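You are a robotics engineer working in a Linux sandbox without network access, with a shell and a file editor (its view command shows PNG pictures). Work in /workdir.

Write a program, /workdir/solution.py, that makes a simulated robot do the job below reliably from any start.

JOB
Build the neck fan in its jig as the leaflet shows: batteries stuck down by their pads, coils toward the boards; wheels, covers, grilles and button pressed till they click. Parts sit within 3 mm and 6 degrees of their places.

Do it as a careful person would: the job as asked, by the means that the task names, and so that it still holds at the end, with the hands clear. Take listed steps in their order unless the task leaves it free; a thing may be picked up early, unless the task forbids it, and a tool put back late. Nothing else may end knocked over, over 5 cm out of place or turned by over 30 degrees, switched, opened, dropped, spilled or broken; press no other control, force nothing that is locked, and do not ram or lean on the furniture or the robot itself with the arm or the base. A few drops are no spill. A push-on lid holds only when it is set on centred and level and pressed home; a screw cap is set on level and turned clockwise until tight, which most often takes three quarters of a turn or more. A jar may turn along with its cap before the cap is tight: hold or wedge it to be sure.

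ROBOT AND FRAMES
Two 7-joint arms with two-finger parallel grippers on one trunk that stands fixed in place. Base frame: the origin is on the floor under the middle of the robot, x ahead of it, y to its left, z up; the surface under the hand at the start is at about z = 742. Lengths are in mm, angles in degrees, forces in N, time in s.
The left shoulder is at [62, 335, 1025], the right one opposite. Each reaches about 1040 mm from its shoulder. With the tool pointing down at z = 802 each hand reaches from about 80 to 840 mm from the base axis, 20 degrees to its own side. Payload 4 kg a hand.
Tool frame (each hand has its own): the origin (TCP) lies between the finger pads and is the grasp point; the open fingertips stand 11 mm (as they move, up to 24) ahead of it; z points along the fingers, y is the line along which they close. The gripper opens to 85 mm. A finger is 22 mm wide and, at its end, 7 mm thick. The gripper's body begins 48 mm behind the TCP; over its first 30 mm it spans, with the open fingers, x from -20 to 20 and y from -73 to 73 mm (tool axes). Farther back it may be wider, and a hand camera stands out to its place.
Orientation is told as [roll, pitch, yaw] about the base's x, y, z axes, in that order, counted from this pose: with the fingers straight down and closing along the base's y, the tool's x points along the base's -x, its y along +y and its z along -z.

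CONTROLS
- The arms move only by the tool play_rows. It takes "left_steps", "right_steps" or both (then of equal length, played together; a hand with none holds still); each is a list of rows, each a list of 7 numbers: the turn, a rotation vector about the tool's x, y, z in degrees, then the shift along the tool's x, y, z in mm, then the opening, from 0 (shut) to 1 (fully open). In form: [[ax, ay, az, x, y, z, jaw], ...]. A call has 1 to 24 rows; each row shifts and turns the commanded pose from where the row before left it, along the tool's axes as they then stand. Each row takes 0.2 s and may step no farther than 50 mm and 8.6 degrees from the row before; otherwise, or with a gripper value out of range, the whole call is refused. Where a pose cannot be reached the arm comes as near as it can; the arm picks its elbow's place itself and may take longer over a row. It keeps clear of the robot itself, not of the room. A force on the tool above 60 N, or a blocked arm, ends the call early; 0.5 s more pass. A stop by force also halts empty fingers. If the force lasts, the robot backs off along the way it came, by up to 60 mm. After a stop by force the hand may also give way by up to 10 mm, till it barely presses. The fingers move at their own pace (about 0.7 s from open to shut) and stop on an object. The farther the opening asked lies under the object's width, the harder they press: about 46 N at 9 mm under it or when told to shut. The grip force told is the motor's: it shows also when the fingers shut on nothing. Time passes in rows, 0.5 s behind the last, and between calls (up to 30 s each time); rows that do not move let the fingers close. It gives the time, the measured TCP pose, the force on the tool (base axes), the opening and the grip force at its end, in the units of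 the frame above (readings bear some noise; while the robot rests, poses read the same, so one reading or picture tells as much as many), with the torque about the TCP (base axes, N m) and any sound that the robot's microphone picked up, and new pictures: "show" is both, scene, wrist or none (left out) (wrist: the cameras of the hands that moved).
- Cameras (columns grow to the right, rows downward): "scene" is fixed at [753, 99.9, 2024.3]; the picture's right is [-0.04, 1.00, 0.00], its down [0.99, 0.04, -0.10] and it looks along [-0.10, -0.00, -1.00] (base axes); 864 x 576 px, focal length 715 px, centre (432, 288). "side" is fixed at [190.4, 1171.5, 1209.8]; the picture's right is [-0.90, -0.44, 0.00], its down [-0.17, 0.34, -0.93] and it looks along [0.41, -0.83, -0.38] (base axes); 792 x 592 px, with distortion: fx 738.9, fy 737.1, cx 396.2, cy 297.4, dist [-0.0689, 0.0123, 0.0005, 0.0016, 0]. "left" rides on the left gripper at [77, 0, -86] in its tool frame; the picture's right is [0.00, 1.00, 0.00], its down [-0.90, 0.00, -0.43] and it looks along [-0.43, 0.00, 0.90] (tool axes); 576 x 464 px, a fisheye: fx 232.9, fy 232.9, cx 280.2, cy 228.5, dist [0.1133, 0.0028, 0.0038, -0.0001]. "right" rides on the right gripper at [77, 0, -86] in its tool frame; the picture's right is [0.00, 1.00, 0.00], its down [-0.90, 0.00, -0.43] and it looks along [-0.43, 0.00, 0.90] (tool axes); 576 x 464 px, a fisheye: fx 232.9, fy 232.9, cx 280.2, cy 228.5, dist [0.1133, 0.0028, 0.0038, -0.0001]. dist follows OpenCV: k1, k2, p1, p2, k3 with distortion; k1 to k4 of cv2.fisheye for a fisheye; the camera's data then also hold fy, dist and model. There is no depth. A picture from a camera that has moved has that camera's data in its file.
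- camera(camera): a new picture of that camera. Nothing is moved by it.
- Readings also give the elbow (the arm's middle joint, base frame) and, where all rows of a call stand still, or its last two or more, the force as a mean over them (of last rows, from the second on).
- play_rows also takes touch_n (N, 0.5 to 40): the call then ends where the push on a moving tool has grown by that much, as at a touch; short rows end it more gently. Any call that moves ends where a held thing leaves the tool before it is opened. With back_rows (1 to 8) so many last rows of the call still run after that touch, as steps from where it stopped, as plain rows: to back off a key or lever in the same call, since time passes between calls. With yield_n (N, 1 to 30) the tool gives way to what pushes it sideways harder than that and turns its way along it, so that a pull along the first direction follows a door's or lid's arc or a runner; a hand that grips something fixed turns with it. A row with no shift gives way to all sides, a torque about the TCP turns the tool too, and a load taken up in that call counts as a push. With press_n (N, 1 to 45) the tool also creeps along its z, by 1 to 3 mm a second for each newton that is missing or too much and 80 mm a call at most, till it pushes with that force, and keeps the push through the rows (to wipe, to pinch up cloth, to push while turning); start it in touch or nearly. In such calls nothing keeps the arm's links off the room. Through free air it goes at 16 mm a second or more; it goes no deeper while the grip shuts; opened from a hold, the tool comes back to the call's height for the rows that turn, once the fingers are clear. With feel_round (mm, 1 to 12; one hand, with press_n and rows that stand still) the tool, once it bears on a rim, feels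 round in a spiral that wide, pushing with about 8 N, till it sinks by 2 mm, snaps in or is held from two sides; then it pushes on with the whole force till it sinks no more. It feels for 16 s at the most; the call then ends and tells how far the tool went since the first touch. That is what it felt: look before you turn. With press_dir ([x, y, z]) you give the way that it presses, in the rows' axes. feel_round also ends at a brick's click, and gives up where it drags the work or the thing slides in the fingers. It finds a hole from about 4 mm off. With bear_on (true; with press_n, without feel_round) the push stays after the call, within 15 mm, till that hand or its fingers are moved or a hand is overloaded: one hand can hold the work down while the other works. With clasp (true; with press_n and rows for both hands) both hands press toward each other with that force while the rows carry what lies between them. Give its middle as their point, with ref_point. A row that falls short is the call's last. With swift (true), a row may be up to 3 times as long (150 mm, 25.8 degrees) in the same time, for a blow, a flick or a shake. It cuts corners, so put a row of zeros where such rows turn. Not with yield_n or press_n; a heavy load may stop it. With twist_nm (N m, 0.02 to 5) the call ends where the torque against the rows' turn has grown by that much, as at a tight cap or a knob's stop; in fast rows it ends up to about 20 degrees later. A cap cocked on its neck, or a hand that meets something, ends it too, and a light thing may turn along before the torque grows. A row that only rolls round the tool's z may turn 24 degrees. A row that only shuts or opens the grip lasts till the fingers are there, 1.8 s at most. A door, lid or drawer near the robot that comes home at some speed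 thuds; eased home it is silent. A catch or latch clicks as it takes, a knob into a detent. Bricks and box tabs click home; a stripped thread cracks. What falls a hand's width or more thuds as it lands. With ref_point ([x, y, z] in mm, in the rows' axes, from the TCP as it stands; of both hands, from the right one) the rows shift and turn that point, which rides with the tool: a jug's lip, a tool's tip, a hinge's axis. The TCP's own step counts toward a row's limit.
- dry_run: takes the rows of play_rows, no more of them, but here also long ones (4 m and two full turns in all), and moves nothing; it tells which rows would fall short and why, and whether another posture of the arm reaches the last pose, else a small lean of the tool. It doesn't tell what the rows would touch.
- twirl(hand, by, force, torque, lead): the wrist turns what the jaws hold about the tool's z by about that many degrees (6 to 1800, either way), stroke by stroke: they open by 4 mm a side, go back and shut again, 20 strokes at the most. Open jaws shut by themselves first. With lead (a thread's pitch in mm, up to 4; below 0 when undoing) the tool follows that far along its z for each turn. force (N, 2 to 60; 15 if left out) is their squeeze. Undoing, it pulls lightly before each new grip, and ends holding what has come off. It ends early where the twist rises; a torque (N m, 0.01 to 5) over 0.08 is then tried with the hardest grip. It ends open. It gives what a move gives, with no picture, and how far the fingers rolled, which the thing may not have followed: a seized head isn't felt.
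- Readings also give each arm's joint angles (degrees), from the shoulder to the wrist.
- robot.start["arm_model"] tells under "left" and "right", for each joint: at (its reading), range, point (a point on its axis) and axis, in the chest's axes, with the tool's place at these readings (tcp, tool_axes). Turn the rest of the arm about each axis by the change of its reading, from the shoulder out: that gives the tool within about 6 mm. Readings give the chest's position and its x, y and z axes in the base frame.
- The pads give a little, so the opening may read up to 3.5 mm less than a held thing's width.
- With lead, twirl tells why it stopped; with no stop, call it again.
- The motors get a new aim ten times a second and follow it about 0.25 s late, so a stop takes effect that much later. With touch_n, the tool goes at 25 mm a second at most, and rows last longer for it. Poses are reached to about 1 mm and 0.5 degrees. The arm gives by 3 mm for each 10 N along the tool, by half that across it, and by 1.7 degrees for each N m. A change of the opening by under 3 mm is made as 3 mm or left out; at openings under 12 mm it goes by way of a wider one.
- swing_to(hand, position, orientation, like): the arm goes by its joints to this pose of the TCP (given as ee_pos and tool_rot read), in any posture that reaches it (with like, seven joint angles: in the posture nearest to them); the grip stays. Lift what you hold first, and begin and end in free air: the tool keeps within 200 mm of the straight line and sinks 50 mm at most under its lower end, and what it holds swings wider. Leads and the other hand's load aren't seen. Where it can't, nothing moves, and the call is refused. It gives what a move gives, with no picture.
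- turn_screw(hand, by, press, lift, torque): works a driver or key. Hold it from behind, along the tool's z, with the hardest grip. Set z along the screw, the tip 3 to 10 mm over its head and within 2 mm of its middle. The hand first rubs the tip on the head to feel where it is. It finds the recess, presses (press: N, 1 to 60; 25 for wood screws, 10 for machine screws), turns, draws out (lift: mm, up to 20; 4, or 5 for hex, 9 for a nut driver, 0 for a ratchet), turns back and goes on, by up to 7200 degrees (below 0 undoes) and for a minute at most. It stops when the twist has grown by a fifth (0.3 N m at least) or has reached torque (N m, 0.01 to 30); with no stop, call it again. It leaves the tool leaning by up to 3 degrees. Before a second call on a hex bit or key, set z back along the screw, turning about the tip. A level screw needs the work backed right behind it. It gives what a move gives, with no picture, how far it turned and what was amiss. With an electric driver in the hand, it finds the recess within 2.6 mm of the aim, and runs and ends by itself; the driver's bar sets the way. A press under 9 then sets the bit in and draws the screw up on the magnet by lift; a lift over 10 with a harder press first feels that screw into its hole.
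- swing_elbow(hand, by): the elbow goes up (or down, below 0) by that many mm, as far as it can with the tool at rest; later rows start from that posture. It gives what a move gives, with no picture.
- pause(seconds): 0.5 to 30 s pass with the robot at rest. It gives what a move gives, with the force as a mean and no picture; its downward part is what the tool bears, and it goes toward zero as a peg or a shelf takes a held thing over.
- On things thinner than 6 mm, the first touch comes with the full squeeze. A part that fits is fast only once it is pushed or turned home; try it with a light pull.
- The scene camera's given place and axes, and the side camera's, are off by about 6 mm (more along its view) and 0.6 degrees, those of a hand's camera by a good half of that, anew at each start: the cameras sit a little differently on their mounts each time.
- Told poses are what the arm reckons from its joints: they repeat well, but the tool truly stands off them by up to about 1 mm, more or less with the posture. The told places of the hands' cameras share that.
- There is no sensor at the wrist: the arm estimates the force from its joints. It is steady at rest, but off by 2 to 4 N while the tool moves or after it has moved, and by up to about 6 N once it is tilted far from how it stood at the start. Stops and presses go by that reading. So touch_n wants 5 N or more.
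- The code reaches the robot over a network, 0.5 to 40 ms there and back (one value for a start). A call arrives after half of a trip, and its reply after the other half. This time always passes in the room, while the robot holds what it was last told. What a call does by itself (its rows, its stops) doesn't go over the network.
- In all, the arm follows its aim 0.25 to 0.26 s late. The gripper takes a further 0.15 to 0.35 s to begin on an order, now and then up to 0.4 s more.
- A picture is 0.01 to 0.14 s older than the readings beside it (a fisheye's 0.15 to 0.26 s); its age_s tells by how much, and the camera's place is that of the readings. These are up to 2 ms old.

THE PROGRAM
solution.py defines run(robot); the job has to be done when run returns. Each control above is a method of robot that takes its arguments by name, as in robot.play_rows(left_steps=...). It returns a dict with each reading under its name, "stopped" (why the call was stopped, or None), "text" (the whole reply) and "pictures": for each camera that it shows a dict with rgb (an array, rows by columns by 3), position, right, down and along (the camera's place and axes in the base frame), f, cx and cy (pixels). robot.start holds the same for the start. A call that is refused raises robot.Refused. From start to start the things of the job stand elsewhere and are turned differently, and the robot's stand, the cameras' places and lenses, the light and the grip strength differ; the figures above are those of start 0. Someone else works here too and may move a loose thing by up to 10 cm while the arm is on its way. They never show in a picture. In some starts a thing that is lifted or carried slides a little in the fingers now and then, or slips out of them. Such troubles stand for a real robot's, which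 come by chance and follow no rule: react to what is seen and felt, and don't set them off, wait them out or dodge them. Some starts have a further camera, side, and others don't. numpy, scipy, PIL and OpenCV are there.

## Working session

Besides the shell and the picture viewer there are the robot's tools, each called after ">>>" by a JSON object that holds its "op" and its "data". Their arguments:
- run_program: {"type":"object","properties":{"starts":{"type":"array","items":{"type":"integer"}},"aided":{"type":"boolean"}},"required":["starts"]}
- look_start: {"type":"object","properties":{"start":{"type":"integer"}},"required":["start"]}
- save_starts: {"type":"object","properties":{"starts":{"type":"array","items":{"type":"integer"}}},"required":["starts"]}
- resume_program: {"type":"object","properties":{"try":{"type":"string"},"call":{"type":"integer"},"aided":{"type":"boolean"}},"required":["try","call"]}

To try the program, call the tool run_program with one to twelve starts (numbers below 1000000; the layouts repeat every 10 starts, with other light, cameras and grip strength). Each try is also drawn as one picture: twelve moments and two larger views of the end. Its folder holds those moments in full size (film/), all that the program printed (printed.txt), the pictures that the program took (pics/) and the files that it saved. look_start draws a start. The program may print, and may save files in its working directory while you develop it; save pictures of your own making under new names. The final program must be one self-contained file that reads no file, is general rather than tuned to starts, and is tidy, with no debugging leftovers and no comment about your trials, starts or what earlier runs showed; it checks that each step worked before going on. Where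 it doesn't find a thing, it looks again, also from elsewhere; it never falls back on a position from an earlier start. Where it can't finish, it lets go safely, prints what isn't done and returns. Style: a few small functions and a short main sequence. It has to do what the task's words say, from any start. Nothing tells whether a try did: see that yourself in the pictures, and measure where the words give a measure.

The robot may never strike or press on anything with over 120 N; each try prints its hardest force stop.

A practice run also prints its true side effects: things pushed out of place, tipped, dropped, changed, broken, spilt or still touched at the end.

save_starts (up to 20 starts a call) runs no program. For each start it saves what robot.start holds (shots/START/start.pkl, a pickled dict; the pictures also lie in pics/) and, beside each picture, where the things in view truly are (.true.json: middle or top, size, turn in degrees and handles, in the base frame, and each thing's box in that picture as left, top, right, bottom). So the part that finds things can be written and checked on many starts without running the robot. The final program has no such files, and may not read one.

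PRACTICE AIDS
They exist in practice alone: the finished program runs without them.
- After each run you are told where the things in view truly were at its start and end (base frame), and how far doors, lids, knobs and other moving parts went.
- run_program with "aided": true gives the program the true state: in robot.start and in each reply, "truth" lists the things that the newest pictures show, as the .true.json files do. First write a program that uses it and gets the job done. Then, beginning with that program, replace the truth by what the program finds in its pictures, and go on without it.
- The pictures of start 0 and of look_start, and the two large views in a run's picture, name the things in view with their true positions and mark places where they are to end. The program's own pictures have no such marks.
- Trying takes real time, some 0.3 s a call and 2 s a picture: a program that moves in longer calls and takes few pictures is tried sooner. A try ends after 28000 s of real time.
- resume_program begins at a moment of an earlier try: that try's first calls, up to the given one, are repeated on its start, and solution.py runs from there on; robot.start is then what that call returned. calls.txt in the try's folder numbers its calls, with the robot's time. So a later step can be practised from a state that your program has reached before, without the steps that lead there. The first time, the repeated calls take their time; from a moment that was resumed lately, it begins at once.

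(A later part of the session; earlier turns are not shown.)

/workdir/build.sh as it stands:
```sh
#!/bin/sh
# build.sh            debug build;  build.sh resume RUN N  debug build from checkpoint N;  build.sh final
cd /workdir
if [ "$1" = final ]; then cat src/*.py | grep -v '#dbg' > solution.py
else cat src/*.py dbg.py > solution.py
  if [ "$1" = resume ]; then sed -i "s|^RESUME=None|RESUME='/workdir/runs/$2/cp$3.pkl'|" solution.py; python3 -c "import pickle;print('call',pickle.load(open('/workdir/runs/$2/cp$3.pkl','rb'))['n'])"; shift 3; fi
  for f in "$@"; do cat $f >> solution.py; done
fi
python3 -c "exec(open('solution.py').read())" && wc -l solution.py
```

```bash
cd /workdir && cat src/h_bench.py src/i_look.py
```

```text
# ---------------------------------------------------------------- the bench

JIG, JIG_HALF, JIG_HEIGHT = np.vstack(jig_edges()), np.array([132, 124]), 12
FIXED = 0.01  # a spread that lets nothing move


def gripper(opening):
    """Blocks round the gripper: from x, to x, half the width and the z of the front end, in the tool's axes."""
    tip, half = tip_reach(opening), opening / 2
    return [(-11, 11, half + 8, tip), (-11, 11, half + 13, tip - 7), (-12, 12, half + 17, tip - 14),
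            (-20, 20, half + 31, tip - 36), (-20, 20, 70, -48), (-45, 100, 45, -62)]


def clearance(tool, opening, points):
    """How far the gripper stays from these points; below zero it would hit one."""
    x, y, z = apply(inverse(tool), points).T
    return min(np.max([back - x, x - front, abs(y) - wide, z - end], axis=0).min(initial=99)
               for back, front, wide, end in gripper(opening))


def lowest(tool, opening):
    return apply(tool, [(x, y, end) for *xs, wide, end in gripper(opening) for x in xs for y in (-wide, wide)])[:, 2].min()


class Bench:
    """The hands and what is known of the table, the jig, the leaflet and the parts built in."""

    def __init__(self, robot):
        self.robot, self.hands = robot, [Hand(robot, "left"), Hand(robot, "right")]
        self.height, self.gate, self.scene_mount = 742, 600, np.eye(4)
        self.jig, self.leaflet = None, np.zeros((0, 3))
        self.built = {}  # each part's pose in the jig's axes
        self.failed = np.zeros((0, 4, 4))  # the tool's poses at grasps that failed

    @property
    def floor(self):
        """The least height at which a hand carries a part over everything on the bench."""
        return self.height + JIG_HEIGHT + 46 + max([22] + [pose[2, 3] + p.height for p, pose in self.built.items()])

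    def park(self, *hands):
        for hand in hands:
            if not hand.parked:
                hand.travel(hand.home, self.floor, self.gate)
                if abs(hand.read("joint angles")[2]) > 15:
                    hand.unwind()

    def send(self, hand, pose, **options):
        self.park(*[other for other in self.hands if other is not hand])
        hand.travel(pose, self.floor, self.gate, **options)

    def allows(self, hand, pose, opening=WIDE):
        """Whether the hand reaches this pose clear of the trunk and the leaflet, also a little above it."""
        return (hand.reaches(pose) and hand.reaches(raised(pose, max(self.floor - pose[2, 3], 0)))
                and apply(pose, (0, 0, -WRIST))[0] > 180 and clearance(pose, opening, self.leaflet) > 6
                and clearance(raised(pose, 32), min(opening + 32, WIDE), self.leaflet) > 6)

    def nearest_hand(self, point):
        return min(self.hands, key=lambda hand: max(length(point - hand.shoulder), 720) + 20 * hand.parked
                   + length(point - hand.shoulder) / 100)

    def on_jig(self, points, margin=0):
        return np.all(np.abs(apply(inverse(self.jig), points)[..., :2]) < JIG_HALF + margin, axis=-1)

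    def has_built(self, part, point):
        """Whether a part of this kind is built in at this point."""
        return any(other.name == part.name and length((apply(self.jig @ pose, other.middle) - point)[:2]) < 15
                   for other, pose in self.built.items())

    def scene(self):
        self.park(*self.hands)
        return View(self.robot.camera(camera="scene")["pictures"]["scene"], self.scene_mount)

    def chart(self, view, centre=(650, 100), half=(450, 800), height=8, step=2):
        view = view.without(self.leaflet) if len(self.leaflet) else view
        return Chart(view, (*centre[:2], self.height + height), half, step)


def calibrate(bench, hand, jig):
    """Finds the jig as this arm reckons it, by touch and sight, and how the hand's camera sits."""
    spot = (-88, 75 * hand.side, 0)
    bench.send(hand, hand.pointing(apply(raised(jig, 150), spot)))
    views = [hand.look()]
    jig, share = fit(jig_edges()[0], views, jig, (30, 30, 15, FIXED, FIXED, 8), (40, 25, 12, 6, 3))
    for x, y, twist in ((-90, 80, -120), (-120, -40, -50), (10, 90, 0), (-120, -20, 50), (-80, 80, 120)):
        bench.send(hand, hand.pointing(apply(jig, (x, y * hand.side, 55)), twist))
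        views.append(hand.look())
    jig = fit_mount(JIG, views, jig)[0]
    chart = Chart(views[0], jig[:3, 3], (150, 150), 1)
    bare = chart.share("jig", ring(20))
    spots = apply(jig, [spot, (-35, 85 * hand.side, 0), (-90, 0, 0)])
    spot = max(spots, key=lambda p: round(bare.flat[length(chart.points - p).argmin()], 1))
    bench.send(hand, raised(hand.pointing(spot), 25), jaw=0)
    if share < 0.6 or not hand.touches(raised(hand.pointing(spot), -20)):
        raise Trouble("the jig is not where it seemed")
    jig[2, 3] = apply(hand.pose, [(-11, 0, TIP), (11, 0, TIP)])[:, 2].min() + 0.3
    hand.jig, hand.mount, share = fit_mount(JIG, views, jig)
    log('cal', hand.name, six(hand.jig), hand.mount[:3, 3], turn_of(hand.mount), share)  #dbg
    hand.go(raised(hand.pose, 50))
    hand.go(jaw=WIDE)
    if share < 0.6:
        raise Trouble(f"the {hand.name} camera does not make out the jig")


def survey(bench):
    """Finds the jig, the table's height and the leaflet, and sets the cameras right."""
    for hand in bench.hands:
        hand.unwind()
    scene = bench.scene()
    chart = bench.chart(scene, height=JIG_HEIGHT, step=4)
    plate = SimpleNamespace(colours="jig", outline=box(-132, 132, -124, 124), edges=jig_edges()[0],
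                            middle=np.zeros(3), yaws=range(-30, 31, 2))
    jig = chart.spots(plate)[0][1]
    for hand in bench.hands:
        calibrate(bench, hand, jig)
        jig = bench.jig = hand.jig.copy()
        bench.height = jig[2, 3] - JIG_HEIGHT
    seen = fit(jig_edges()[0], [scene], jig, (30, 30, FIXED, FIXED, FIXED, 1), (14, 8, 4, 2))[0]
    scene.pose = jig @ inverse(seen) @ scene.pose
    bench.scene_mount = inverse(scene.told) @ scene.pose
    fits = [fit(leaflet_edges(), [scene], jig @ flat(172, y, -JIG_HEIGHT), (30, 60, FIXED, FIXED, FIXED, 8),
                (25, 15, 8, 4, 2)) for y in (-150, -75, 0, 75, 150)]
    leaflet = max(fits, key=lambda found: found[1])[0]
    log('leaflet', six(inverse(jig) @ leaflet), [f[1] for f in fits])  #dbg
    front = [(x, y, x * LEAFLET_SLOPE) for x in np.linspace(0, LEAFLET_DEPTH, 24) for y in np.linspace(-1, 1, 29)]
    back = [(x, y, z) for x in range(0, 241, 15) for y in (-1, 1) for z in range(0, 251, 15) if z < x * LEAFLET_SLOPE]
    bench.leaflet = apply(leaflet, np.array(front + back) * (1, LEAFLET_HALF, 1))
    bench.gate = bench.leaflet[:, 0].min() - 110


# ---------------------------------------------------------------- looking for a part

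TUMBLED = 33  # the tilt from which a part has to be turned upright


@dataclass
class Sighting:
    pose: np.ndarray
    hand: Hand
    views: list


def close_views(bench, hand, point):
    """Pictures of a point from three sides, each taken when it is asked for."""
    for twist in (0, 55, -55):
        for back in (60, 90, 120, 150, 180):
            pose = hand.pointing(apply(flat(*point[:2], bench.height + 80, hand.bearing(point)), (-back, 0, 0)), twist)
            if bench.allows(hand, pose):
                bench.send(hand, pose, jaw=WIDE)
                yield hand.look()
                break


def slant_views(bench, hand, point, yaw):
    """Pictures of a point from four sides, from lower down."""
    for twist in sorted(np.clip(wrap(yaw - hand.bearing(point) + np.arange(0, 360, 90)), -140, 140)):
        pose = flat(*point[:2], bench.floor, hand.bearing(point) + twist) @ flat(80) @ DOWN
        if bench.allows(hand, pose):
            bench.send(hand, pose, jaw=WIDE)
            yield hand.look()


def spots_of(bench, part, view, heights=(0,), **area):
    """Where a picture may show this part at one of these heights over the table, the likeliest place first."""
    spots = [spot for z in heights for spot in bench.chart(view, height=z + part.middle[2], **area).spots(part)]
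    log('   spots', part.title, [(round(float(s), 2), *p[:3, 3].round().tolist()) for s, p in sorted(spots, key=lambda spot: -spot[0])[:4]])  #dbg
    return [pose for score, pose in sorted(spots, key=lambda spot: -spot[0])
            if score > 0.1 and not bench.has_built(part, apply(pose, part.middle))]


def measure(part, views, pose):
    """The part's pose near the given one, level unless a tilt fits clearly better, and the share found."""
    middle, turn = frame(part.middle), FIXED if part.symmetry == ROUND else 6
    edges = part.edges - np.r_[part.middle, np.zeros(7)]
    level = fit(edges, views, levelled(pose @ middle), (5, 5, 5, FIXED, FIXED, turn), (8, 5, 3, 2))
    roll = 0 if part.name == "battery" else 1
    tilts = [(0, 0)] if level[1] > 0.8 else [(0, 0), (0, 18), (0, -18), (18 * roll, 0), (-18 * roll, 0)]
    tilted = max((fit(edges, views, pose @ middle @ frame(turn=(*tilt, 0)), (5, 5, 5, 8 * roll + FIXED, 8, turn),
                      (8, 5, 3, 2)) for tilt in tilts), key=lambda found: found[1])
    pose, share = tilted if tilted[1] > level[1] + 0.08 and tilt_of(tilted[0]) < 45 else level
    return pose @ inverse(middle), share


def patches_of(bench, part, views, heights, **area):
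    """The points at which all these pictures show a patch of the part's colour, the best first."""
    found = []
    for height in heights:
        charts = [bench.chart(view, height=height, **area) for view in views]
        scores = np.mean([chart.patches(part) for chart in charts], axis=0)
        found += [(scores[cell], charts[0].points[cell]) for cell in charts[0].peaks(scores, 3)]
    return [point for score, point in sorted(found, key=lambda patch: -patch[0])
            if score > 0.1 and not bench.has_built(part, point)]


def measure_any_way_up(part, views, upright, middles):
    """As measure, for a part that may have tumbled, with its middle near one of these points."""
    middle = np.r_[part.middle[:2], part.height / 2]
    edges = np.vstack([part.edges, *part.marks]) - np.r_[middle, np.zeros(7)]

    def evidence(found):
        pose = found[0]
        return sum(np.sum(m.weights / (1 + (m.misses(pose) / 0.5) ** 2) - 0.25 - tilt_of(pose) / 9000)
                   for m in (match(edges, pose, view, 2) for view in views))

    turns = Rotation.random(120 if part.symmetry == ROUND else 400, random_state=0).as_rotvec(degrees=True)
    rough = [fit(edges[::3], views, frame(point, turn), (5, 5, 5, 20, 20, 20), (8, 4)) for point in middles for turn in turns]
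    poses = [upright @ frame(middle)] + [pose for pose, _ in sorted(rough, key=evidence)[-10:]]
    fits = [fit(edges, views, pose, (5, 5, 5, 15, 15, 15), (6, 4, 3, 2)) for pose in poses]
    log('   ways', [(round(tilt_of(f[0])), round(float(f[1]), 2), round(evidence(f))) for f in fits])  #dbg
    pose, share = max(fits, key=evidence)
    return pose @ frame(-middle), share


def colours_at(view, points):
    return cv2.remap(view.rgb, view.project(points).astype(np.float32), None, cv2.INTER_LINEAR).astype(float)


def coil_forward(pose, views):
    """The battery's pose with its x toward the end that shows the red coil."""
    def redness(end):
        points = apply(end, [list(itertools.product((34.5, 35.5, 36.5), (-2, 0, 2), (8, 10, 12, 14)))])
        return np.mean([np.maximum(colours_at(view, points) @ (1, -2, 1), 0) for view in views])

    log('   coil', redness(pose), redness(pose @ flat(yaw=180)))  #dbg
    return max(pose, pose @ flat(yaw=180), key=redness)


def pad_down(pose, views):
    """The battery's pose with its underside where the pale pad shows, or downward if it does not show."""
    axis = pose @ frame((0, 0, 10), (-np.degrees(np.arctan2(pose[2, 1], pose[2, 2])), 0, 0))
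    rolls = np.arange(-180, 180, 5)
    poses = np.array([axis @ frame(turn=(roll, 0, 0)) @ flat(z=-10) for roll in rolls])
    points = np.array([apply(rolled, [(x, 0, 0.5) for x in range(-14, 15, 2)]) for rolled in poses])
    votes = sum((colours_of(colours_at(view, points))["pale"].mean(axis=1) - 0.5)
                * (poses[:, :3, 2] @ unit((axis - view.pose)[:3, 3]) > 0.45) for view in views)
    best = np.argmax(sum(np.roll(votes, shift) for shift in range(-4, 5)) - abs(rolls) / 100)
    log('   pad', rolls[best], sum(np.roll(votes, shift) for shift in range(-4, 5))[[best, 36]])  #dbg
    return poses[best if abs(rolls[best]) > TUMBLED else abs(rolls).argmin()]


def inspect(bench, hand, part, guess, handled=False):
    """Looks closely for the part round a guess; None if it is not there."""
    point, half = apply(guess, part.middle), 60 + part.radius
    views, area = list(close_views(bench, hand, point)), dict(centre=point, half=(half, half))
    if len(views) < 2:
        return None
    pose, share = measure(part, views, guess)
    if share < 0.85:
        heights = (0, 12, 24, 36, 46) if bench.on_jig(point, 40) else (0,)
        spots = spots_of(bench, part, views[0], heights, step=half / 100, **area)
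        pose, share = max([(pose, share)] + [measure(part, views, spot) for spot in spots[:2 + len(heights)]],
                          key=lambda found: found[1])
    log('  seen', part.title, hand.name, six(pose) - [0, 0, bench.height, 0, 0, 0], share)  #dbg
    keep('seen', part, views, pose, guess)  #dbg
    moved = length(apply(pose, part.body) - apply(guess, part.body)).max() > 6
    if handled and (part.marks or part.name == "battery") and (moved or share < 0.7):
        middles = [apply(pose, part.middle)] + patches_of(bench, part, views, range(4, 64, 4), **area)[:1]
        views += slant_views(bench, hand, middles[0 if share > 0.5 else -1], yaw_of(pose))
        pose, share = measure_any_way_up(part, views, pose, middles)
        log('  any way', six(pose) - [0, 0, bench.height, 0, 0, 0], 'tilt', tilt_of(pose), share)  #dbg
        keep('any', part, views, pose, guess)  #dbg
        pose, share = measure(part, views[:3], pose) if tilt_of(pose) < 8 else (pose, share + 0.15)
    if share < 0.62 or bench.has_built(part, apply(pose, part.middle)):
        return None
    return Sighting(pad_down(coil_forward(pose, views), views) if part.name == "battery" else pose, hand, views)


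def guesses(bench, part):
    """Places worth a close look: from the scene camera first, then from a sweep with the hands' cameras."""
    spots = spots_of(bench, part, bench.scene())
    pair = part.side == "right" and part.name in ("motor", "wheel", "window plate", "battery")
    yield from sorted(spots[:1 + pair], key=lambda pose: pose[1, 3]) + spots[1 + pair:2]
    yield from [frame(point - part.middle) for point in patches_of(bench, part, [bench.scene()], [15])[:2]]
    yield from spots_of(bench, part, bench.scene())[:3]
    if QUICK: return  #dbg
    for x, y in ((760, 620), (760, 330), (430, 620), (430, 250), (600, 50), (430, -100), (760, -120), (760, -420),
                 (430, -420)):
        point = np.array([min(x, bench.gate + 60), y, bench.height + 170])
        hand = bench.nearest_hand(point)
        bench.send(hand, hand.pointing(point - (60, 0, 0)), jaw=WIDE)
        yield from spots_of(bench, part, hand.look(), centre=(x + 50, y), half=(280, 280), step=1.5)[:1]


def find(bench, part, hints):
    for guess in itertools.chain(hints, guesses(bench, part)):
        sighting = inspect(bench, bench.nearest_hand(apply(guess, part.middle)), part, guess, bool(hints))
        if sighting:
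            return sighting
    raise Lost(f"the {part.title} is nowhere to be seen the right way up")


def obstacles(bench, part, sighting):
    """Points on top of the jig, of the parts built in and of whatever the pictures show on the mat round a part."""
    taken, bare = False, False
    for view in sighting.views:
        chart = Chart(view.without(apply(sighting.pose, part.body)),
                      (*apply(sighting.pose, part.middle)[:2], bench.height + 3), (170, 170), 2)
        taken, bare = taken | chart.bench, bare | (chart.colours["mat"] > 0)
    taken = cv2.morphologyEx(np.uint8(taken & ~bare), cv2.MORPH_OPEN, np.ones((2, 2))) > 0
    return np.vstack([chart.points[taken & ~bench.on_jig(chart.points, 12)] + (0, 0, 17),
                      chart.points[bench.on_jig(chart.points, 1)] + (0, 0, JIG_HEIGHT - 3),
                      apply(bench.jig, JIG[:, :3] * (1, 1, 2)),
                      *[apply(bench.jig @ pose, other.edges[:, :3]) for other, pose in bench.built.items()]])
```

```bash
cd /workdir && cat src/j_plan.py src/k_work.py
```

```text
# ---------------------------------------------------------------- choosing a grasp

PITCHES = [0, 8, -8, 16, -16, 24, 32, 40, 48]  # the hand's leans about the line of closing, away from its camera
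LEAST_PITCH, MOST_PITCH = -40, 72  # the leans at which it comes down on the table


@dataclass
class Grasp:
    part: Part
    hand: Hand
    grip: np.ndarray  # the tool's pose in the part's axes
    width: float
    turn: float  # the part's turn in its seat; None if it first has to be set down elsewhere
    cost: float

    @property
    def holds(self):
        return max(self.width - 5.5, 2) < self.hand.read("opening") < self.width + 2.5

    @property
    def pitch(self):
        return np.degrees(np.arctan2(self.grip[2, 0], -self.grip[2, 2]))


def base_of(bench, part):
    """The built-in part that this one is set on; None for the jig."""
    return next((other for other in bench.built if (other.name, other.side) == (part.base, part.side)), None)


def seat_of(bench, hand, part, turn=0):
    return hand.jig @ bench.built.get(base_of(bench, part), np.eye(4)) @ flat(*part.seat, turn)


def grip_at(x, y, heading, width, pitch, tips):
    """The tool's pose in a part's axes; the more it leans, the nearer the pads' low corner is to x, y."""
    corner = np.copysign(11, pitch)
    return (flat(x, y, tips, heading) @ DOWN @ frame((-corner * np.exp(-abs(pitch) / 25), 0, 0), (0, pitch, 0))
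            @ flat(corner, 0, -tip_reach(width)))


def seating_grasps(bench, part):
    """The grasps with which a hand can set the part in; it leans more than the part likes only if it must."""
    found = []
    for pitch, hand, (x, y, heading, width) in itertools.product(PITCHES, bench.hands, part.grips):
        if found and abs(pitch) > max(part.pitch, abs(found[0].pitch)) + 1:
            break
        grip, turn = grip_at(x, y, heading, width, pitch, part.tips), -part.symmetry * round(heading / part.symmetry)
        tool = seat_of(bench, hand, part, turn) @ grip
        if bench.allows(hand, tool, width + 8):
            found.append(Grasp(part, hand, grip, width, turn, abs(y) + hand.strain(tool)))
    return found


def moving_grasps(bench, part):
    return [Grasp(part, hand, grip_at(*grip, pitch, min(part.tips, 3)), grip[3], None, 40 + abs(grip[1]))
            for pitch, hand, grip in itertools.product(PITCHES, bench.hands, [*part.grips, *part.spare_grips])]


def righting_grasps(bench, part, pose):
    """The grasps from above on a part that has tumbled into this pose."""
    ground, pitches = max(apply(pose, part.body)[:, 2].min() - 2, bench.height), range(LEAST_PITCH, 49, 8)
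    for pitch, hand, (x, y, heading, width) in itertools.product(pitches, bench.hands, part.rim_grips or part.grips):
        axis = pose @ flat(x, y, part.height / 2, heading)
        axis = axis @ frame(turn=(0, np.degrees(np.arctan2(axis[2, 0], axis[2, 2])), 0))
        tool = axis @ grip_at(0, 0, 0, width, pitch, max(ground + 1.5 - axis[2, 3], -9))
        yield Grasp(part, hand, inverse(pose) @ tool, width, None, 0)


def choose_grasp(bench, part, sighting, to_seat=True):
    """The easiest grasp within reach that has room for the fingers and has not failed here before."""
    pose, around = sighting.pose, obstacles(bench, part, sighting)

    def cost(grasp):
        tool = pose @ grasp.grip
        failures = sum(length(off[:3, 3]) < 8 and length(turn_of(off)) < 35 for off in inverse(tool) @ bench.failed)
        room = min(clearance(tool, grasp.width + 8, around), lowest(tool, grasp.width + 8) - bench.height + 1)
        return (grasp.cost + max(abs(grasp.pitch), LEAST_PITCH - 2 * grasp.pitch) + grasp.hand.strain(tool)
                + 100 * abs(tool[2, 1]) + 15 * max(1 - room, 0) + 10 * failures)

    if tilt_of(pose) > TUMBLED:
        options = righting_grasps(bench, part, pose)
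    else:
        options = moving_grasps(bench, part) + (seating_grasps(bench, part) if to_seat and tilt_of(pose) < 8 else [])
    options = [grasp for grasp in options if bench.allows(grasp.hand, pose @ grasp.grip, grasp.width + 8)]
    if not options:
        raise Lost(f"the {part.title} lies out of reach")
    g = min(options, key=cost); log('  grasp', g.hand.name, 'turn', g.turn, 'pitch', g.pitch, 'cost', g.cost, cost(g), g.hand.polar(sighting.pose @ g.grip))  #dbg
    return min(options, key=cost)


def free_place(bench, grasp):
    """The part's pose, as upright as this grasp gets it, on a bare place from which it can be taken to its seat."""
    part, hand, chart = grasp.part, grasp.hand, bench.chart(bench.scene(), height=0)
    room = chart.step * cv2.distanceTransform(np.uint8(chart.colours["mat"]), cv2.DIST_L2, 3)
    taken = chart.points[cv2.erode(np.uint8(chart.bench & (room == 0)), np.ones((2, 2))) > 0][::5]
    taken[:, 2] += 24 + 24 * bench.on_jig(taken)
    held = DOWN @ frame(turn=(0, np.clip(grasp.pitch, LEAST_PITCH, MOST_PITCH), 0)) @ inverse(grasp.grip)
    held = flat(*-apply(held, part.middle)[:2], -apply(held, part.body)[:, 2].min()) @ held
    points, onward = chart.points[::8, ::8][room[::8, ::8] > 40], seating_grasps(bench, part)
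    points = points[np.argsort(length(points[:, :2] - (500, bench.jig[1, 3] / 2)))]
    for margin, point, twist in itertools.product((45, 25), points, sorted(range(-120, 121, 30), key=abs)):
        pose = flat(*point, hand.bearing(point) + twist) @ held
        cells = (apply(pose, part.body) - chart.points[0, 0])[:, 1::-1].T / chart.step
        if (map_coordinates(room, cells, order=0).min() > margin and bench.allows(hand, pose @ grasp.grip)
                and clearance(pose @ grasp.grip, grasp.width + 8, taken) > 5
                and all(any(bench.allows(g.hand, levelled(pose) @ flat(yaw=end) @ g.grip) for g in onward)
                        for end in ((0, 180) if part.name == "battery" else (0,)))):
            return pose
    raise Trouble(f"there is no room to set the {part.title} down")


# ---------------------------------------------------------------- handling a part

CARRY = 22  # mm a row
SHIFTS = [(0, 0), *map(tuple, ring(0.8)[:-1:8]), *map(tuple, ring(1.6)[4::8])]


def last_look(hand, part, pose):
    view = hand.look()
    spread = (3, 3, 0.2, FIXED, FIXED, FIXED if part.symmetry == ROUND else 1)
    was = pose  #dbg
    pose, share = fit(part.edges, [view], pose, spread, (4, 3, 2))
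    log('  last look', six(inverse(was) @ pose), share)  #dbg
    keep('pre', part, [view], pose)  #dbg
    if share < 0.4:
        raise Trouble("it is no longer where it was")
    return pose


def pick(bench, grasp, sighting):
    part, hand = grasp.part, grasp.hand
    if hand is not sighting.hand and grasp.turn is not None:
        sighting = inspect(bench, hand, part, sighting.pose) or sighting
    bench.send(hand, raised(sighting.pose @ grasp.grip, 32), jaw=grasp.width + 40)
    tool = (last_look(hand, part, sighting.pose) if tilt_of(sighting.pose) < 8 else sighting.pose) @ grasp.grip
    hand.go(raised(tool, part.height + 3), jaw=grasp.width + 8)
    if not hand.touches(tool) or hand.pose[2, 3] < tool[2, 3] + (6 if grasp.turn is None else 1.5):
        hand.go(jaw=grasp.width - 2)
        hand.go(jaw=grasp.width - 9)
    log('  grip', hand.read("opening"), hand.read("grasp_force"), six(inverse(tool) @ hand.pose), hand.read("ft_force"))  #dbg
    if not grasp.holds:
        bench.failed = np.r_[bench.failed, [tool]]
        hand.go(jaw=grasp.width + 8)
        raise Trouble("the fingers did not get hold of it")
    grasp.grip = grasp.grip @ frame((inverse(tool) @ hand.pose)[:3, 3] * (1, 0, 1))
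    hand.go(raised(hand.aim, 30), step=10)


def release(grasp, play):
    grasp.hand.go(jaw=grasp.width + play)
    grasp.hand.go(raised(grasp.hand.aim, 30), step=10)


def set_down(bench, grasp, place):
    """Sets the part down at this place; returns the place."""
    tool = place @ grasp.grip
    tool = raised(tool, max(-6, bench.height - lowest(tool, grasp.width)))
    bench.send(grasp.hand, raised(tool, 26), step=CARRY)
    grasp.hand.touches(tool)
    log('  set down', six(place), (grasp.hand.pose - place @ grasp.grip)[:3, 3], grasp.hand.read("joint angles"))  #dbg
    release(grasp, 8)
    return place


def check_grip(grasp, views):
    """Corrects the grip from pictures of the part in the fingers; it may be squeezed but must not have slid."""
    part, pads = grasp.part, flat(z=tip_reach(grasp.width) - 3)
    squeeze, turn = min(views[0].opening / grasp.width, 1) if grasp.width > 30 else 1, part.symmetry != ROUND

    def held(x, scale=1):
        return pads @ frame(x[:3], x[3:6]) @ np.diag([1, scale, 1, 1]) @ inverse(grasp.grip @ pads)

    def fitted(spread, reaches):
        return adjust(part.edges, views, lambda x, view: view.tool @ held(x, squeeze + x[6]), np.zeros(7),
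                      (*spread, turn + FIXED, 0.02), reaches)

    x, share = fitted((0.7, 0.5, 0.1, 0.1, 0.3), (3, 2, 2))
    slide, slide_share = fitted((4, 0.5, 4, 0.3, 5), (10, 6, 4, 2))
    log('  held', x, share, '|', slide[[0, 2, 4]], slide_share)  #dbg
    keep('held', part, views, views[0].tool @ held(x, squeeze + x[6]), inverse(grasp.grip))  #dbg
    if not grasp.holds:
        raise Trouble("it slipped out of the fingers")
    clear = 0.5 if grasp.width > 16 else 0.7  # a narrow part lies in the fingers' shadow
    if (share > clear and abs(x[0]) > 1.4) or (slide_share > max(share + 0.15, clear) and abs(slide[4]) < 20):
        raise Trouble("it slid in the fingers")
    if share > clear:
        grasp.grip = inverse(held(x))


def see_base(bench, hand, part, views):
    """Brings the pose of what the part is set on up to date from these pictures."""
    base = base_of(bench, part)
    if base:
        pose, share = fit(base.edges, views, hand.jig @ bench.built[base], (1, 1, 0.1, FIXED, FIXED, 0.5), (4, 3, 2))
        log('  base', six(inverse(hand.jig @ bench.built[base]) @ pose), share)  #dbg
        keep('base', part, views, pose, base.edges)  #dbg
        if share > 0.7:
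            bench.built[base] = inverse(hand.jig) @ pose


def aim(bench, grasp):
    """Brings the part over its seat, looking at both; returns the tool's pose with the part seated."""
    part, hand = grasp.part, grasp.hand
    bench.send(hand, raised(seat_of(bench, hand, part, grasp.turn) @ grasp.grip, part.entry + 6), step=CARRY)
    view = hand.look()
    check_grip(grasp, [view])
    see_base(bench, hand, part, [view.without(apply(view.tool @ inverse(grasp.grip), part.body))])
    return seat_of(bench, hand, part, grasp.turn) @ grasp.grip


def lower(hand, part, seated):
    """Lowers the part into its seat, trying a little to each side while it bears on something."""
    def proud(shift):
        hand.go(raised(hand.aim, max(seated[2, 3] + part.entry + 1 - hand.aim[2, 3], 0)),
                flat(*shift, part.entry + 1) @ seated)
        met = hand.touches(flat(*shift, part.stop - 7) @ seated, force=7)
        log('  lower', np.array(shift), met, (hand.pose - seated)[:3, 3], hand.read("ft_force"))  #dbg
        return hand.pose[2, 3] - seated[2, 3] - part.stop

    if hand.touches(raised(seated, part.entry + 2)):
        raise Trouble("something is in its way")
    if part.drop:
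        return hand.settle(raised(seated, part.drop))
    hand.settle(raised(seated, part.entry + 1))
    heights = {}
    for shift in SHIFTS:
        heights[shift] = proud(shift)
        if heights[shift] < 0.9:
            return None
    if min(heights.values()) > 2.5 or not any(proud(shift) < min(heights.values()) + 0.5
                                              for shift in sorted(heights, key=heights.get)[:3] * 2):
        raise Trouble("it does not go into its seat")


def set_in(bench, grasp):
    lower(grasp.hand, grasp.part, aim(bench, grasp))
    release(grasp, 3.5)
    return seat_of(bench, grasp.hand, grasp.part)


def carry(bench, grasp, sighting):
    """Takes the part to its seat, or first to a handier place; returns where it was let go."""
    part, hand = grasp.part, grasp.hand
    place = free_place(bench, grasp) if grasp.turn is None else None
    pick(bench, grasp, sighting)
    for place in (place, sighting.pose):
        try:
            return set_in(bench, grasp) if place is None else set_down(bench, grasp, place)
        except Trouble as trouble:
            print(f"{part.title}: {trouble}")
            log('  TROUBLE', trouble)  #dbg
        hand.move()
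        if not grasp.holds:
            return hand.pose @ inverse(grasp.grip)
    hand.touches(raised(hand.aim, bench.height - hand.aim[2, 3]))
    release(grasp, 8)
    return hand.pose @ inverse(grasp.grip)


def in_seat(bench, part, sighting, proud=0):
    """Whether the pictures show the part in its seat, or no more than proud above it."""
    hand, pose = sighting.hand, sighting.pose
    if length((pose - seat_of(bench, hand, part))[:3, 3]) > 15:
        return False
    see_base(bench, hand, part, [view.without(apply(pose, part.body)) for view in sighting.views])
    off = inverse(seat_of(bench, hand, part)) @ pose
    off = off @ flat(yaw=-part.symmetry * round(yaw_of(off) / part.symmetry))
    rise = (apply(off, part.body) - part.body)[:, 2].max()
    log('  CHECK', part.title, six(off), 'rise', rise, six(inverse(hand.jig) @ pose))  #dbg
    return length((apply(off, part.middle) - part.middle)[:2]) < 2.9 and abs(yaw_of(off)) < 5.5 and rise < 3 + proud


def press(bench, hand, part, pose):
    """Presses the part home with shut fingers; tells whether it clicked, if it is one that clicks."""
    for x, y in part.presses:
        point = apply(pose, (x, y, part.height))
        top = hand.pointing(point, wrap(yaw_of(hand.jig) - hand.bearing(point)))
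        bench.send(hand, raised(top, 14), jaw=0)
        idle = hand.read("ft_force")
        hand.touches(raised(top, -6))
        clicked = False
        for _ in range(16):
            log('  press', (hand.pose - top)[:3, 3], hand.read("ft_force") - idle)  #dbg
            missing = idle + (0, 0, 52 if part.clicks else 32) - hand.read("ft_force")
            clicked = bool(hand.reading.get("heard"))
            if clicked or missing[2] < 3:
                break
            hand.move(frame(np.clip(-missing / (6, 6, 2), -4, 4)) @ hand.aim, step=2)
        hand.robot.pause(seconds=2)
        hand.go(raised(top, 20), step=10)
        if clicked:
            return True
    return not part.clicks


def build_in(bench, part):
    """Finds the part, sets it in and presses it, till pictures show it home."""
    hints, pressed = [], not part.presses
    for _ in range(12):
        if QUICK and _ > 7: break  #dbg
        try:
            sighting = find(bench, part, hints)
            hints = [sighting.pose]
            if not in_seat(bench, part, sighting, proud=0 if pressed else 3):
                pressed = not part.presses
                hints = [carry(bench, choose_grasp(bench, part, sighting), sighting)]
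            elif not pressed:
                pressed = press(bench, sighting.hand, part, sighting.pose)
            else:
                bench.built[part] = inverse(sighting.hand.jig) @ sighting.pose
                return
        except Trouble as trouble:
            print(f"{part.title}: {trouble}")
            log('  TROUBLE', trouble)  #dbg
    raise Lost(f"the {part.title} could not be built in")


def clear_batteries(bench):
    """Moves any battery that lies on the jig or against another thing to the bare mat."""
    for guess in spots_of(bench, BATTERY, bench.scene())[:2]:
        sighting = inspect(bench, bench.nearest_hand(guess[:3, 3]), BATTERY, guess)
        if sighting:
            near = np.abs(apply(inverse(sighting.pose), obstacles(bench, BATTERY, sighting)))
            if np.sum((near[:, 0] < 46) & (near[:, 1] < 21)) > 10:
                carry(bench, choose_grasp(bench, BATTERY, sighting, to_seat=False), sighting)


def run(robot):
    bench = Bench(robot)
    try:
        survey(bench)
        clear_batteries(bench)
        for part in PARTS:
            part in bench.built or log('PART', part.title); checkpoint(bench)  #dbg
            build_in(bench, part)
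    except (Trouble, Lost, robot.Refused) as trouble:
        print(f"Stopped: {trouble}.")
    bench.park(*bench.hands)
    missing = [part.title for part in PARTS if part not in bench.built]
    print("Not done: " + ", ".join(missing) if missing else "The neck fan is built.")
```

```bash
cd /workdir && cat dbg.py tmp/drop.py brief.py dev.py stats.py ed.py util.py; ls runs | tail -30
```

```text
import pickle as _pk, time as _tm
np.set_printoptions(suppress=True, linewidth=220, precision=2)
_D = dict(n=0, t=0, out=None, keep=[], pics=[])
def six(T): return np.r_[T[:3,3],turn_of(flat(yaw=-yaw_of(T))@T)[:2],yaw_of(T)]
def log(*a):
    print(f"[{_D['n']} {_D['t']:.0f}s]", *[round(float(v),2) if isinstance(v,(float,np.floating)) else v for v in a], file=_D['out'], flush=True)
def keep(tag, part, views, pose, extra=None):
    _D['keep'].append(dict(tag=tag, part=part.title, n=_D['n'], pose=pose, extra=extra, views=[([i for i,p in enumerate(_D['pics']) if p['rgb'] is v.rgb][0], inverse(v.told)@v.pose, v.tool, v.opening) for v in views]))
def checkpoint(b):
    _pk.dump(dict(n=_D['n'], b={k:v for k,v in vars(b).items() if k not in('robot','hands','built')}, built={p.title:v for p,v in b.built.items()},
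        hands=[{k:v for k,v in vars(h).items() if k!='robot'} for h in b.hands]), open(f"cp{len(b.built)}.pkl",'wb'))
class _Spy:
    def __init__(s, r): s._r=r; s.start={k:v for k,v in r.start.items() if k!='pictures'}; s.Refused=r.Refused
    def __getattr__(s, k):
        def f(**kw):
            _D['n']+=1
            r=getattr(s._r,k)(**kw); _D['t']=r.get('t',_D['t'])
            for c,p in (r.get('pictures') or {}).items(): p['truth']=r.get('truth'); p['n']=_D['n']; p['cam']=c; _D['pics'].append(p)
            snd=[l for l in r['text'].splitlines() if any(w in l.lower() for w in('sound','click','thud','crack','hear'))]
            if snd: log('  SOUND', snd, [(k,r[k]) for k in r if 'sound' in k or 'hear' in k])
            if r.get('stopped') and 'as much as was asked' not in r['stopped']: log('  STOP', r['stopped'])
            for h in ('left','right'):
                if r.get('truth') and r.get(h+'_grasp_force',0)>12 and r[h+'_opening']>2:
                    T=frame(r[h+'_ee_pos'],Rotation.from_euler('xyz',r[h+'_tool_rot'],degrees=True).as_rotvec(degrees=True))@frame(turn=(0,180,0))
                    t=min(r['truth'],key=lambda t:length(apply(T,(0,0,22))-t['centre'])); q=apply(inverse(T),t['centre'])
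                    if length(q-_D.get('q',q+9))>1.6 and length(q)<45: log('    true held',t['name'],q,t['tilt']); _D['q']=q
            return r
        return f
_run=run
QUICK=True
RESUME=None
def run(robot):
    _D['out']=open('out.txt','w'); t0=_tm.time()
    if RESUME:
        C=_pk.load(open(RESUME,'rb')); _D['n']=C['n']; g=globals(); bi=build_in
        def sv(b):
            vars(b).update(C['b']); b.built={p:C['built'][p.title] for p in PARTS if p.title in C['built']}
            for h,d in zip(b.hands,C['hands']): vars(h).update(d)
        g['survey']=sv; g['clear_batteries']=lambda b:None; g['build_in']=lambda b,p: None if p in b.built else bi(b,p)
    try: _run(_Spy(robot))
    finally:
        log('END real', round(_tm.time()-t0), 'cpu', round(_tm.process_time()), 'pics', len(_D['pics']))
        _pk.dump(dict(keep=_D['keep'], pics=[{k:v for k,v in p.items() if k!='rgb'} for p in _D['pics']]), open('keep.pkl','wb'))
_rng=np.random.default_rng(); _S=dict(left=None,done=set()); _pick=pick; _move=Hand.move; _look=Hand.look; _bi=build_in
def pick(bench,grasp,s):
    _S['left']=None; _pick(bench,grasp,s)
    if grasp.part.title not in _S['done']: _S['done'].add(grasp.part.title); _S['left']=_rng.uniform(0,9); _S['w']=grasp.width
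def _lk(s):
    if _S['left'] is not None: _S['left']-=.7
    return _look(s)
def _mv(s,*poses,jaw=None,step=45,**o):
    if jaw is not None: _S['left']=None
    if _S['left'] is None or o or not poses: return _move(s,*poses,jaw=jaw,step=step,**o)
    path=[s.aim]
    for p in poses: path+=line(path[-1],p,step)
    if _S['left']>.2*len(path)+.4: _S['left']-=.2*len(path)+.4; return _move(s,*poses,step=step)
    n=int(max(0,min(_S['left']/.2,len(path)))); _S['left']=None
    path=(path+[path[-1]]*6)[:n+5]
    rows=[np.r_[turn_of(inverse(a)@b),(inverse(a)@b)[:3,3],(s.jaw if i<n else _S['w']+4)/WIDE].tolist() for i,(a,b) in enumerate(zip(path,path[1:]))]
    k=len(rows)%24
    for c in [rows[:k]]*(k>0)+[rows[i:i+24] for i in range(k,len(rows),24)]: s.reading=s.robot.play_rows(**{s.name+'_steps':c})
    s.aim=s.pose; _move(s); _move(s); log('  FORCED DROP',six(inverse(s.jig)@s.pose)[:3]); raise Trouble('dropped')
Hand.move=_mv; Hand.look=_lk
def build_in(bench,part):
    if part.base!='jig' and not base_of(bench,part): return
    try: _bi(bench,part)
    except Lost as e: log('  LOST',e)
import sys,re
# brief.py RUN 'part title' [max lines] [skip regex]
L=open(f'/workdir/runs/{sys.argv[1]}/out.txt').read().splitlines()
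a=next(i for i,l in enumerate(L) if 'PART '+sys.argv[2] in l) if sys.argv[2] else 0
n=int(sys.argv[3]) if len(sys.argv)>3 else 30; skip=sys.argv[4] if len(sys.argv)>4 else r'press \[|last look|coil| base |true held|SOUND'
for l in L[a+1:]:
    if 'PART' in l or n==0: break
    if re.search(skip,l): continue
    l=re.sub(r'\s+',' ',l).replace('[ ','[').replace('.0,',',').replace('.0)',')').replace('-0. ','0 ').replace(' 0. ',' 0 ')
    if ' ways ' in l: w=eval(l.split('ways')[1]); l=l.split('ways')[0]+'ways '+str(w[0])+str(sorted({x[0]//15:x for x in sorted(w,key=lambda x:x[2])}.values(),key=lambda x:-x[2])[:3])
    print(re.sub(r' \d+s\]',']',l)[:170]); n-=1
import glob,pickle,json,sys
for f in sorted(glob.glob('/workdir/src/[a-y]*.py')): exec(compile(open(f).read(),f,'exec'))
import util
from scipy.optimize import least_squares
def soft(m,s): return np.sign(m)*np.sqrt(np.log1p((m/s)**2))*min(1,s/.7)
from util import save,grid
np.set_printoptions(suppress=True,linewidth=200,precision=2)
def toolpose(l):
    T=np.eye(4); T[:3,3],T[:3,:3]=l['pose']; return T
def views13():
    L=pickle.load(open('/workdir/runs/004_start13/log.pkl','rb')); X=pickle.load(open('/workdir/tmp/cal13.pkl','rb'))
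    return [View(L[0]['pic'])]+[View(l['pic'],frame(X[l['hand']][:3],X[l['hand']][3:]),toolpose(l),85) for l in L[1:]]
def show(v,items,n=400,margin=15):
    px=[visible_contour(e,p,v)[1] for e,p in items]; al=np.vstack(px)
    if not len(al): return np.zeros((n,n,3),np.uint8)
    c=(al.min(0)+al.max(0))/2; s=n/((al.max(0)-al.min(0)).max()+2*margin)
    A=np.array([[s,0,n/2-s*c[0]],[0,s,n/2-s*c[1]]]); im=cv2.warpAffine(v.rgb,A,(n,n),flags=cv2.INTER_CUBIC)
    for p,col in zip(px,[(255,0,255),(0,255,255),(255,255,0)]*9):
        for q in p: cv2.circle(im,tuple(np.round((A[:,:2]@q+A[:,2])*8).astype(int)),5,col,-1,cv2.LINE_AA,3)
    return im
def six(T): return np.r_[T[:3,3],turn_of(flat(yaw=-yaw_of(T))@T)[:2],yaw_of(T)]
def refine(groups,V,pose,shift=True):
    for gi,g in enumerate(groups):
        def mod(x):
            e=g.copy(); e[:,:3]+=e[:,3:6]*x[0]; e[:,2]+=(x[1]+x[2])/2 if g[0,6] else x[1]; e[:,6]+=(x[2]-x[1])/2 if g[0,6] else 0; e[:,7]+=x[2] if g[0,7] else 0; e[:,:2]+=x[3:5]*shift; return e
        x=np.zeros(5)
        for reach in (4,3,2):
            M=[(v,v.sees(apply(pose,contour(mod(x),pose,v)[0])),match(mod(x),pose,v,reach)) for v in V]
            def res(x,raw=False):
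                r=[];w=[]
                for v,s,m in M:
                    m.points=contour(mod(x),pose,v)[0][s]; r.append(m.misses(pose)); w.append(m.weights*(length(apply(pose,g[s,:3])-v.pose[:3,3])<190))
                r,w=np.concatenate(r),np.concatenate(w)
                return (r,w) if raw else np.r_[w*soft(r,reach/4),x*.3]
            x=least_squares(res,x,max_nfev=12).x
        r,w=res(x,True); print(f'  g{gi} at',g[0,:3],'dn,dzb,dzt,dx,dy',x,'med',np.median(abs(r[w>0])).round(2),'w',w[w>0].mean().round(2))

def truepose(t):
    n=t['name']; P=flat(*t['centre'][:2],t['foot_top_z'][0],t['yaw']); s=1 if 'right' in n else -1
    if 'shell' in n: return P@flat(yaw=90)@flat(-69.4,-5.6*s)
    if 'band' in n: return P@flat(0,-19,0,90)
    if 'board' in n: return P@flat(yaw=90)
    if 'battery' in n: return P@flat(-1.5)
    return P
def logs(pat='007_*'):
    for f in sorted(glob.glob(f'/workdir/runs/{pat}/log.pkl')): yield f.split('/')[-2],pickle.load(open(f,'rb'))
def vw(l,mount=np.eye(4)): return View(l['pic'],mount,l.get('tool'),l.get('opening'))
def ortho(v,P,size,n):
    g=np.linspace(-size/2,size/2,n); X,Y=np.meshgrid(g,-g)
    return cv2.remap(v.rgb,v.project(apply(P,np.dstack([X,Y,0*X]))).astype(np.float32),None,cv2.INTER_CUBIC)
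COL=dict(mat=(0,70,0),lime=(0,255,0),jig=(120,70,30),pale=(255,255,255),blue=(0,120,255),navy=(120,0,255),yellow=(255,255,0),red=(255,0,0))
def classes(ch):
    im=np.zeros(ch.bench.shape+(3,),np.uint8); im[~ch.bench]=60
    for k,c in COL.items(): im[ch.colours[k]>0]=c
    return im.transpose(1,0,2)[::-1,::-1].copy()
class Run:
    def __init__(s,name):
        s.dir=sorted(glob.glob('/workdir/runs/'+name))[-1]; D=pickle.load(open(s.dir+'/keep.pkl','rb')); s.keep,s.pics=D['keep'],D['pics']
        s.files=sorted([f for f in glob.glob(s.dir+'/pics/*.png') if not f.split('/')[-1].startswith('000_')],key=lambda f:int(f.split('/')[-1].split('_')[0]))[-len(s.pics):]
        assert len(s.files)==len(s.pics),(len(s.files),len(s.pics))
    def pic(s,i): return dict(s.pics[i],rgb=cv2.imread(s.files[i])[:,:,::-1].copy())
    def views(s,k): return [View(s.pic(i),m,t,o) for i,m,t,o in k['views']]
    def get(s,tag,part=''): return [k for k in s.keep if k['tag']==tag and part in k['part']]
PT={p.title:p for p in PARTS}
def label(im,t): im=np.ascontiguousarray(im); cv2.putText(im,t,(3,14),0,.45,(255,255,0),1); return im
def showk(r,k,n=400,which=slice(None)):
    e=k['extra'] if k['tag']=='base' else PT[k['part']].edges
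    return [label(show(v,[(e,k['pose'] if k['tag']!='held' else v.tool@inverse(k['views'][0][2])@k['pose'])],n),f"{k['tag']} {k['part']} {k['n']}") for v in r.views(k)[which]]
TN={'shell':'bare shell','cover':'shell cover','band':'band','plate':'plate'}
def truth_near(r,k,P):
    T=r.pics[k['views'][-1][0]].get('truth') or []; nm=k['part'].split()[-1]
    c=[(truepose(t),t) for t in T if TN.get(nm,nm) in t['name']]
    return min(c,key=lambda c:length((c[0]-P)[:3,3])) if c else (None,None)
def log(*a): pass
def keep(*a): pass
def bench_at(run,n):
    C=pickle.load(open(f'/workdir/runs/{run}/cp{n}.pkl','rb')); b=Bench.__new__(Bench); vars(b).update(C['b']); b.built={p:C['built'][p.title] for p in PARTS if p.title in C['built']}
    b.hands=[Hand.__new__(Hand) for _ in 'lr']
    for h,d in zip(b.hands,C['hands']): vars(h).update(d)
    return b
def crop(v,P,rad,n=200):
    c=v.project(np.array(P,float)); s=n/2/(rad/length(v.pose[:3,3]-P)*v.focal[0]*1.1)
    return cv2.warpAffine(v.rgb,np.array([[s,0,n/2-s*c[0]],[0,s,n/2-s*c[1]]]),(n,n),flags=cv2.INTER_CUBIC)
def truth_of(r,k):
    nm=k['part'].split()[-1]; nm={'right grille':'red intake','left grille':'blue intake','right board':'control','left board':'charging'}.get(k['part'],nm)
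    T=[t for i in k['views'][::-1] for t in (r.pics[i[0]]['truth'] or []) if nm in t['name']]
    return min(T,key=lambda t:length(t['centre']-k['pose'][:3,3])) if T else None
import sys,re,glob,collections,numpy as np
np.set_printoptions(suppress=True,linewidth=200,precision=1)
def nums(s): return [float(x) for x in re.findall(r'-?\d+\.?\d*(?:e-?\d+)?',s)]
S=collections.defaultdict(lambda:collections.defaultdict(list))
for f in sorted(sum([glob.glob(f'/workdir/runs/{p}/out.txt') for p in sys.argv[1].split(',')],[])):
    last={}
    for l in open(f):
        t=l.split(']',1)[1].strip()
        if t.startswith('PART'): part=t.split()[-1]; key=t; n=0
        elif 'part' not in dir(): continue
        elif t.startswith('grip '): S['grip'][part].append(nums(t)[:5])
        elif t.startswith('held'): v=nums(t); S['held'][part].append([v[0],v[1],v[8]*10,v[-1]*10])
        elif t.startswith('lower [0 0]'): S['lower'][part].append(nums(t)[2:5]+[1])
        elif t.startswith('lower'): S['lower'][part][-1][3]+=1
        elif t.startswith('CHECK'): last[key]=nums(t)[:7]
        elif t.startswith('seen'):
            v=nums(t)
            if v[-1]>.6: S['seen table' if v[2]<4 else 'seen seat'][part].append([v[2],v[-1]*10])
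    for k,v in last.items(): S['final'][k.split()[-1]].append(v[:3]+v[5:])
    del part
for k in sys.argv[2:] or S:
    print('==',k)
    for p,v in S[k].items(): v=np.array(v); print(f'{p:8}',len(v),'med',np.median(v,0),'min',v.min(0),'max',v.max(0))
def sub(f,*pairs):
    f='/workdir/src/'+f if '/' not in f else f
    s=open(f).read()
    for a,b in pairs:
        assert s.count(a)==1,(s.count(a),a)
        s=s.replace(a,b)
    open(f,'w').write(s)
def block(f,start,end,new):
    f='/workdir/src/'+f; s=open(f).read(); a=s.index(start); b=s.index(end,a+1) if end else len(s)
    open(f,'w').write(s[:a]+new+s[b:])
import json, glob, pickle
from geo import *
def load(path):
    d=json.load(open(path[:-4]+'.json')); d['rgb']=cv2.imread(path)[:,:,::-1].copy(); return Cam(d)
def warp(c,o,ex,ey,w,h,res):
    u,v=np.meshgrid(np.arange(w/res)*res,np.arange(h/res)*res)
    uv=c.proj(o+u[...,None]*ex+v[...,None]*ey).astype(np.float32)
    return cv2.remap(c.rgb,uv[...,0],uv[...,1],cv2.INTER_CUBIC)
def save(n,im): cv2.imwrite('/workdir/tmp/'+n+'.png',im[:,:,::-1] if im.ndim==3 else im)
def grid(ims,n):
    h=max(i.shape[0] for i in ims); w=max(i.shape[1] for i in ims)
    ims=[np.pad(i if i.ndim==3 else np.dstack([i]*3),((0,h-i.shape[0]),(0,w-i.shape[1]),(0,0))) for i in ims]
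    while len(ims)%n: ims.append(ims[0]*0)
    return np.vstack([np.hstack(ims[i:i+n]) for i in range(0,len(ims),n)])
def zoom(c,P,size,n=250):
    P=np.array(P,float); d=P-c.p; d/=np.linalg.norm(d)
    up=np.array([0,0,1.]) if abs(d[2])<.97 else -c.R[:,1]
    ex=np.cross(d,up); ex/=np.linalg.norm(ex); ey=np.cross(d,ex)
    return warp(c,P-(ex+ey)*size/2,ex,ey,size*.9999,size*.9999,size/n)
010_start10
010_start12
010_start5
011_start10
012_start10
012_start5
013_start10
014_start10
015_start10
016_start10
017_start10
018_start10
019_start10
020_start10
021_start11
021_start13
021_start14
021_start16
021_start18
021_start5
022_start11
022_start14
022_start16
022_start18
023_start12
023_start15
023_start17
023_start19
024_start11
024_start14
```

```bash
cd /workdir && ls -t tmp | head -20 && ./build.sh
```

```text
t.png
drop.py
t1.png
t1.py
tum.png
x4.py
src_v3
tum18.png
tum16.png
tum14.png
tum11.png
x3.py
src_v2
q20.py
a.png
x2.py
x1.py
o1.txt
o3.txt
q9.py
1386 solution.py
```

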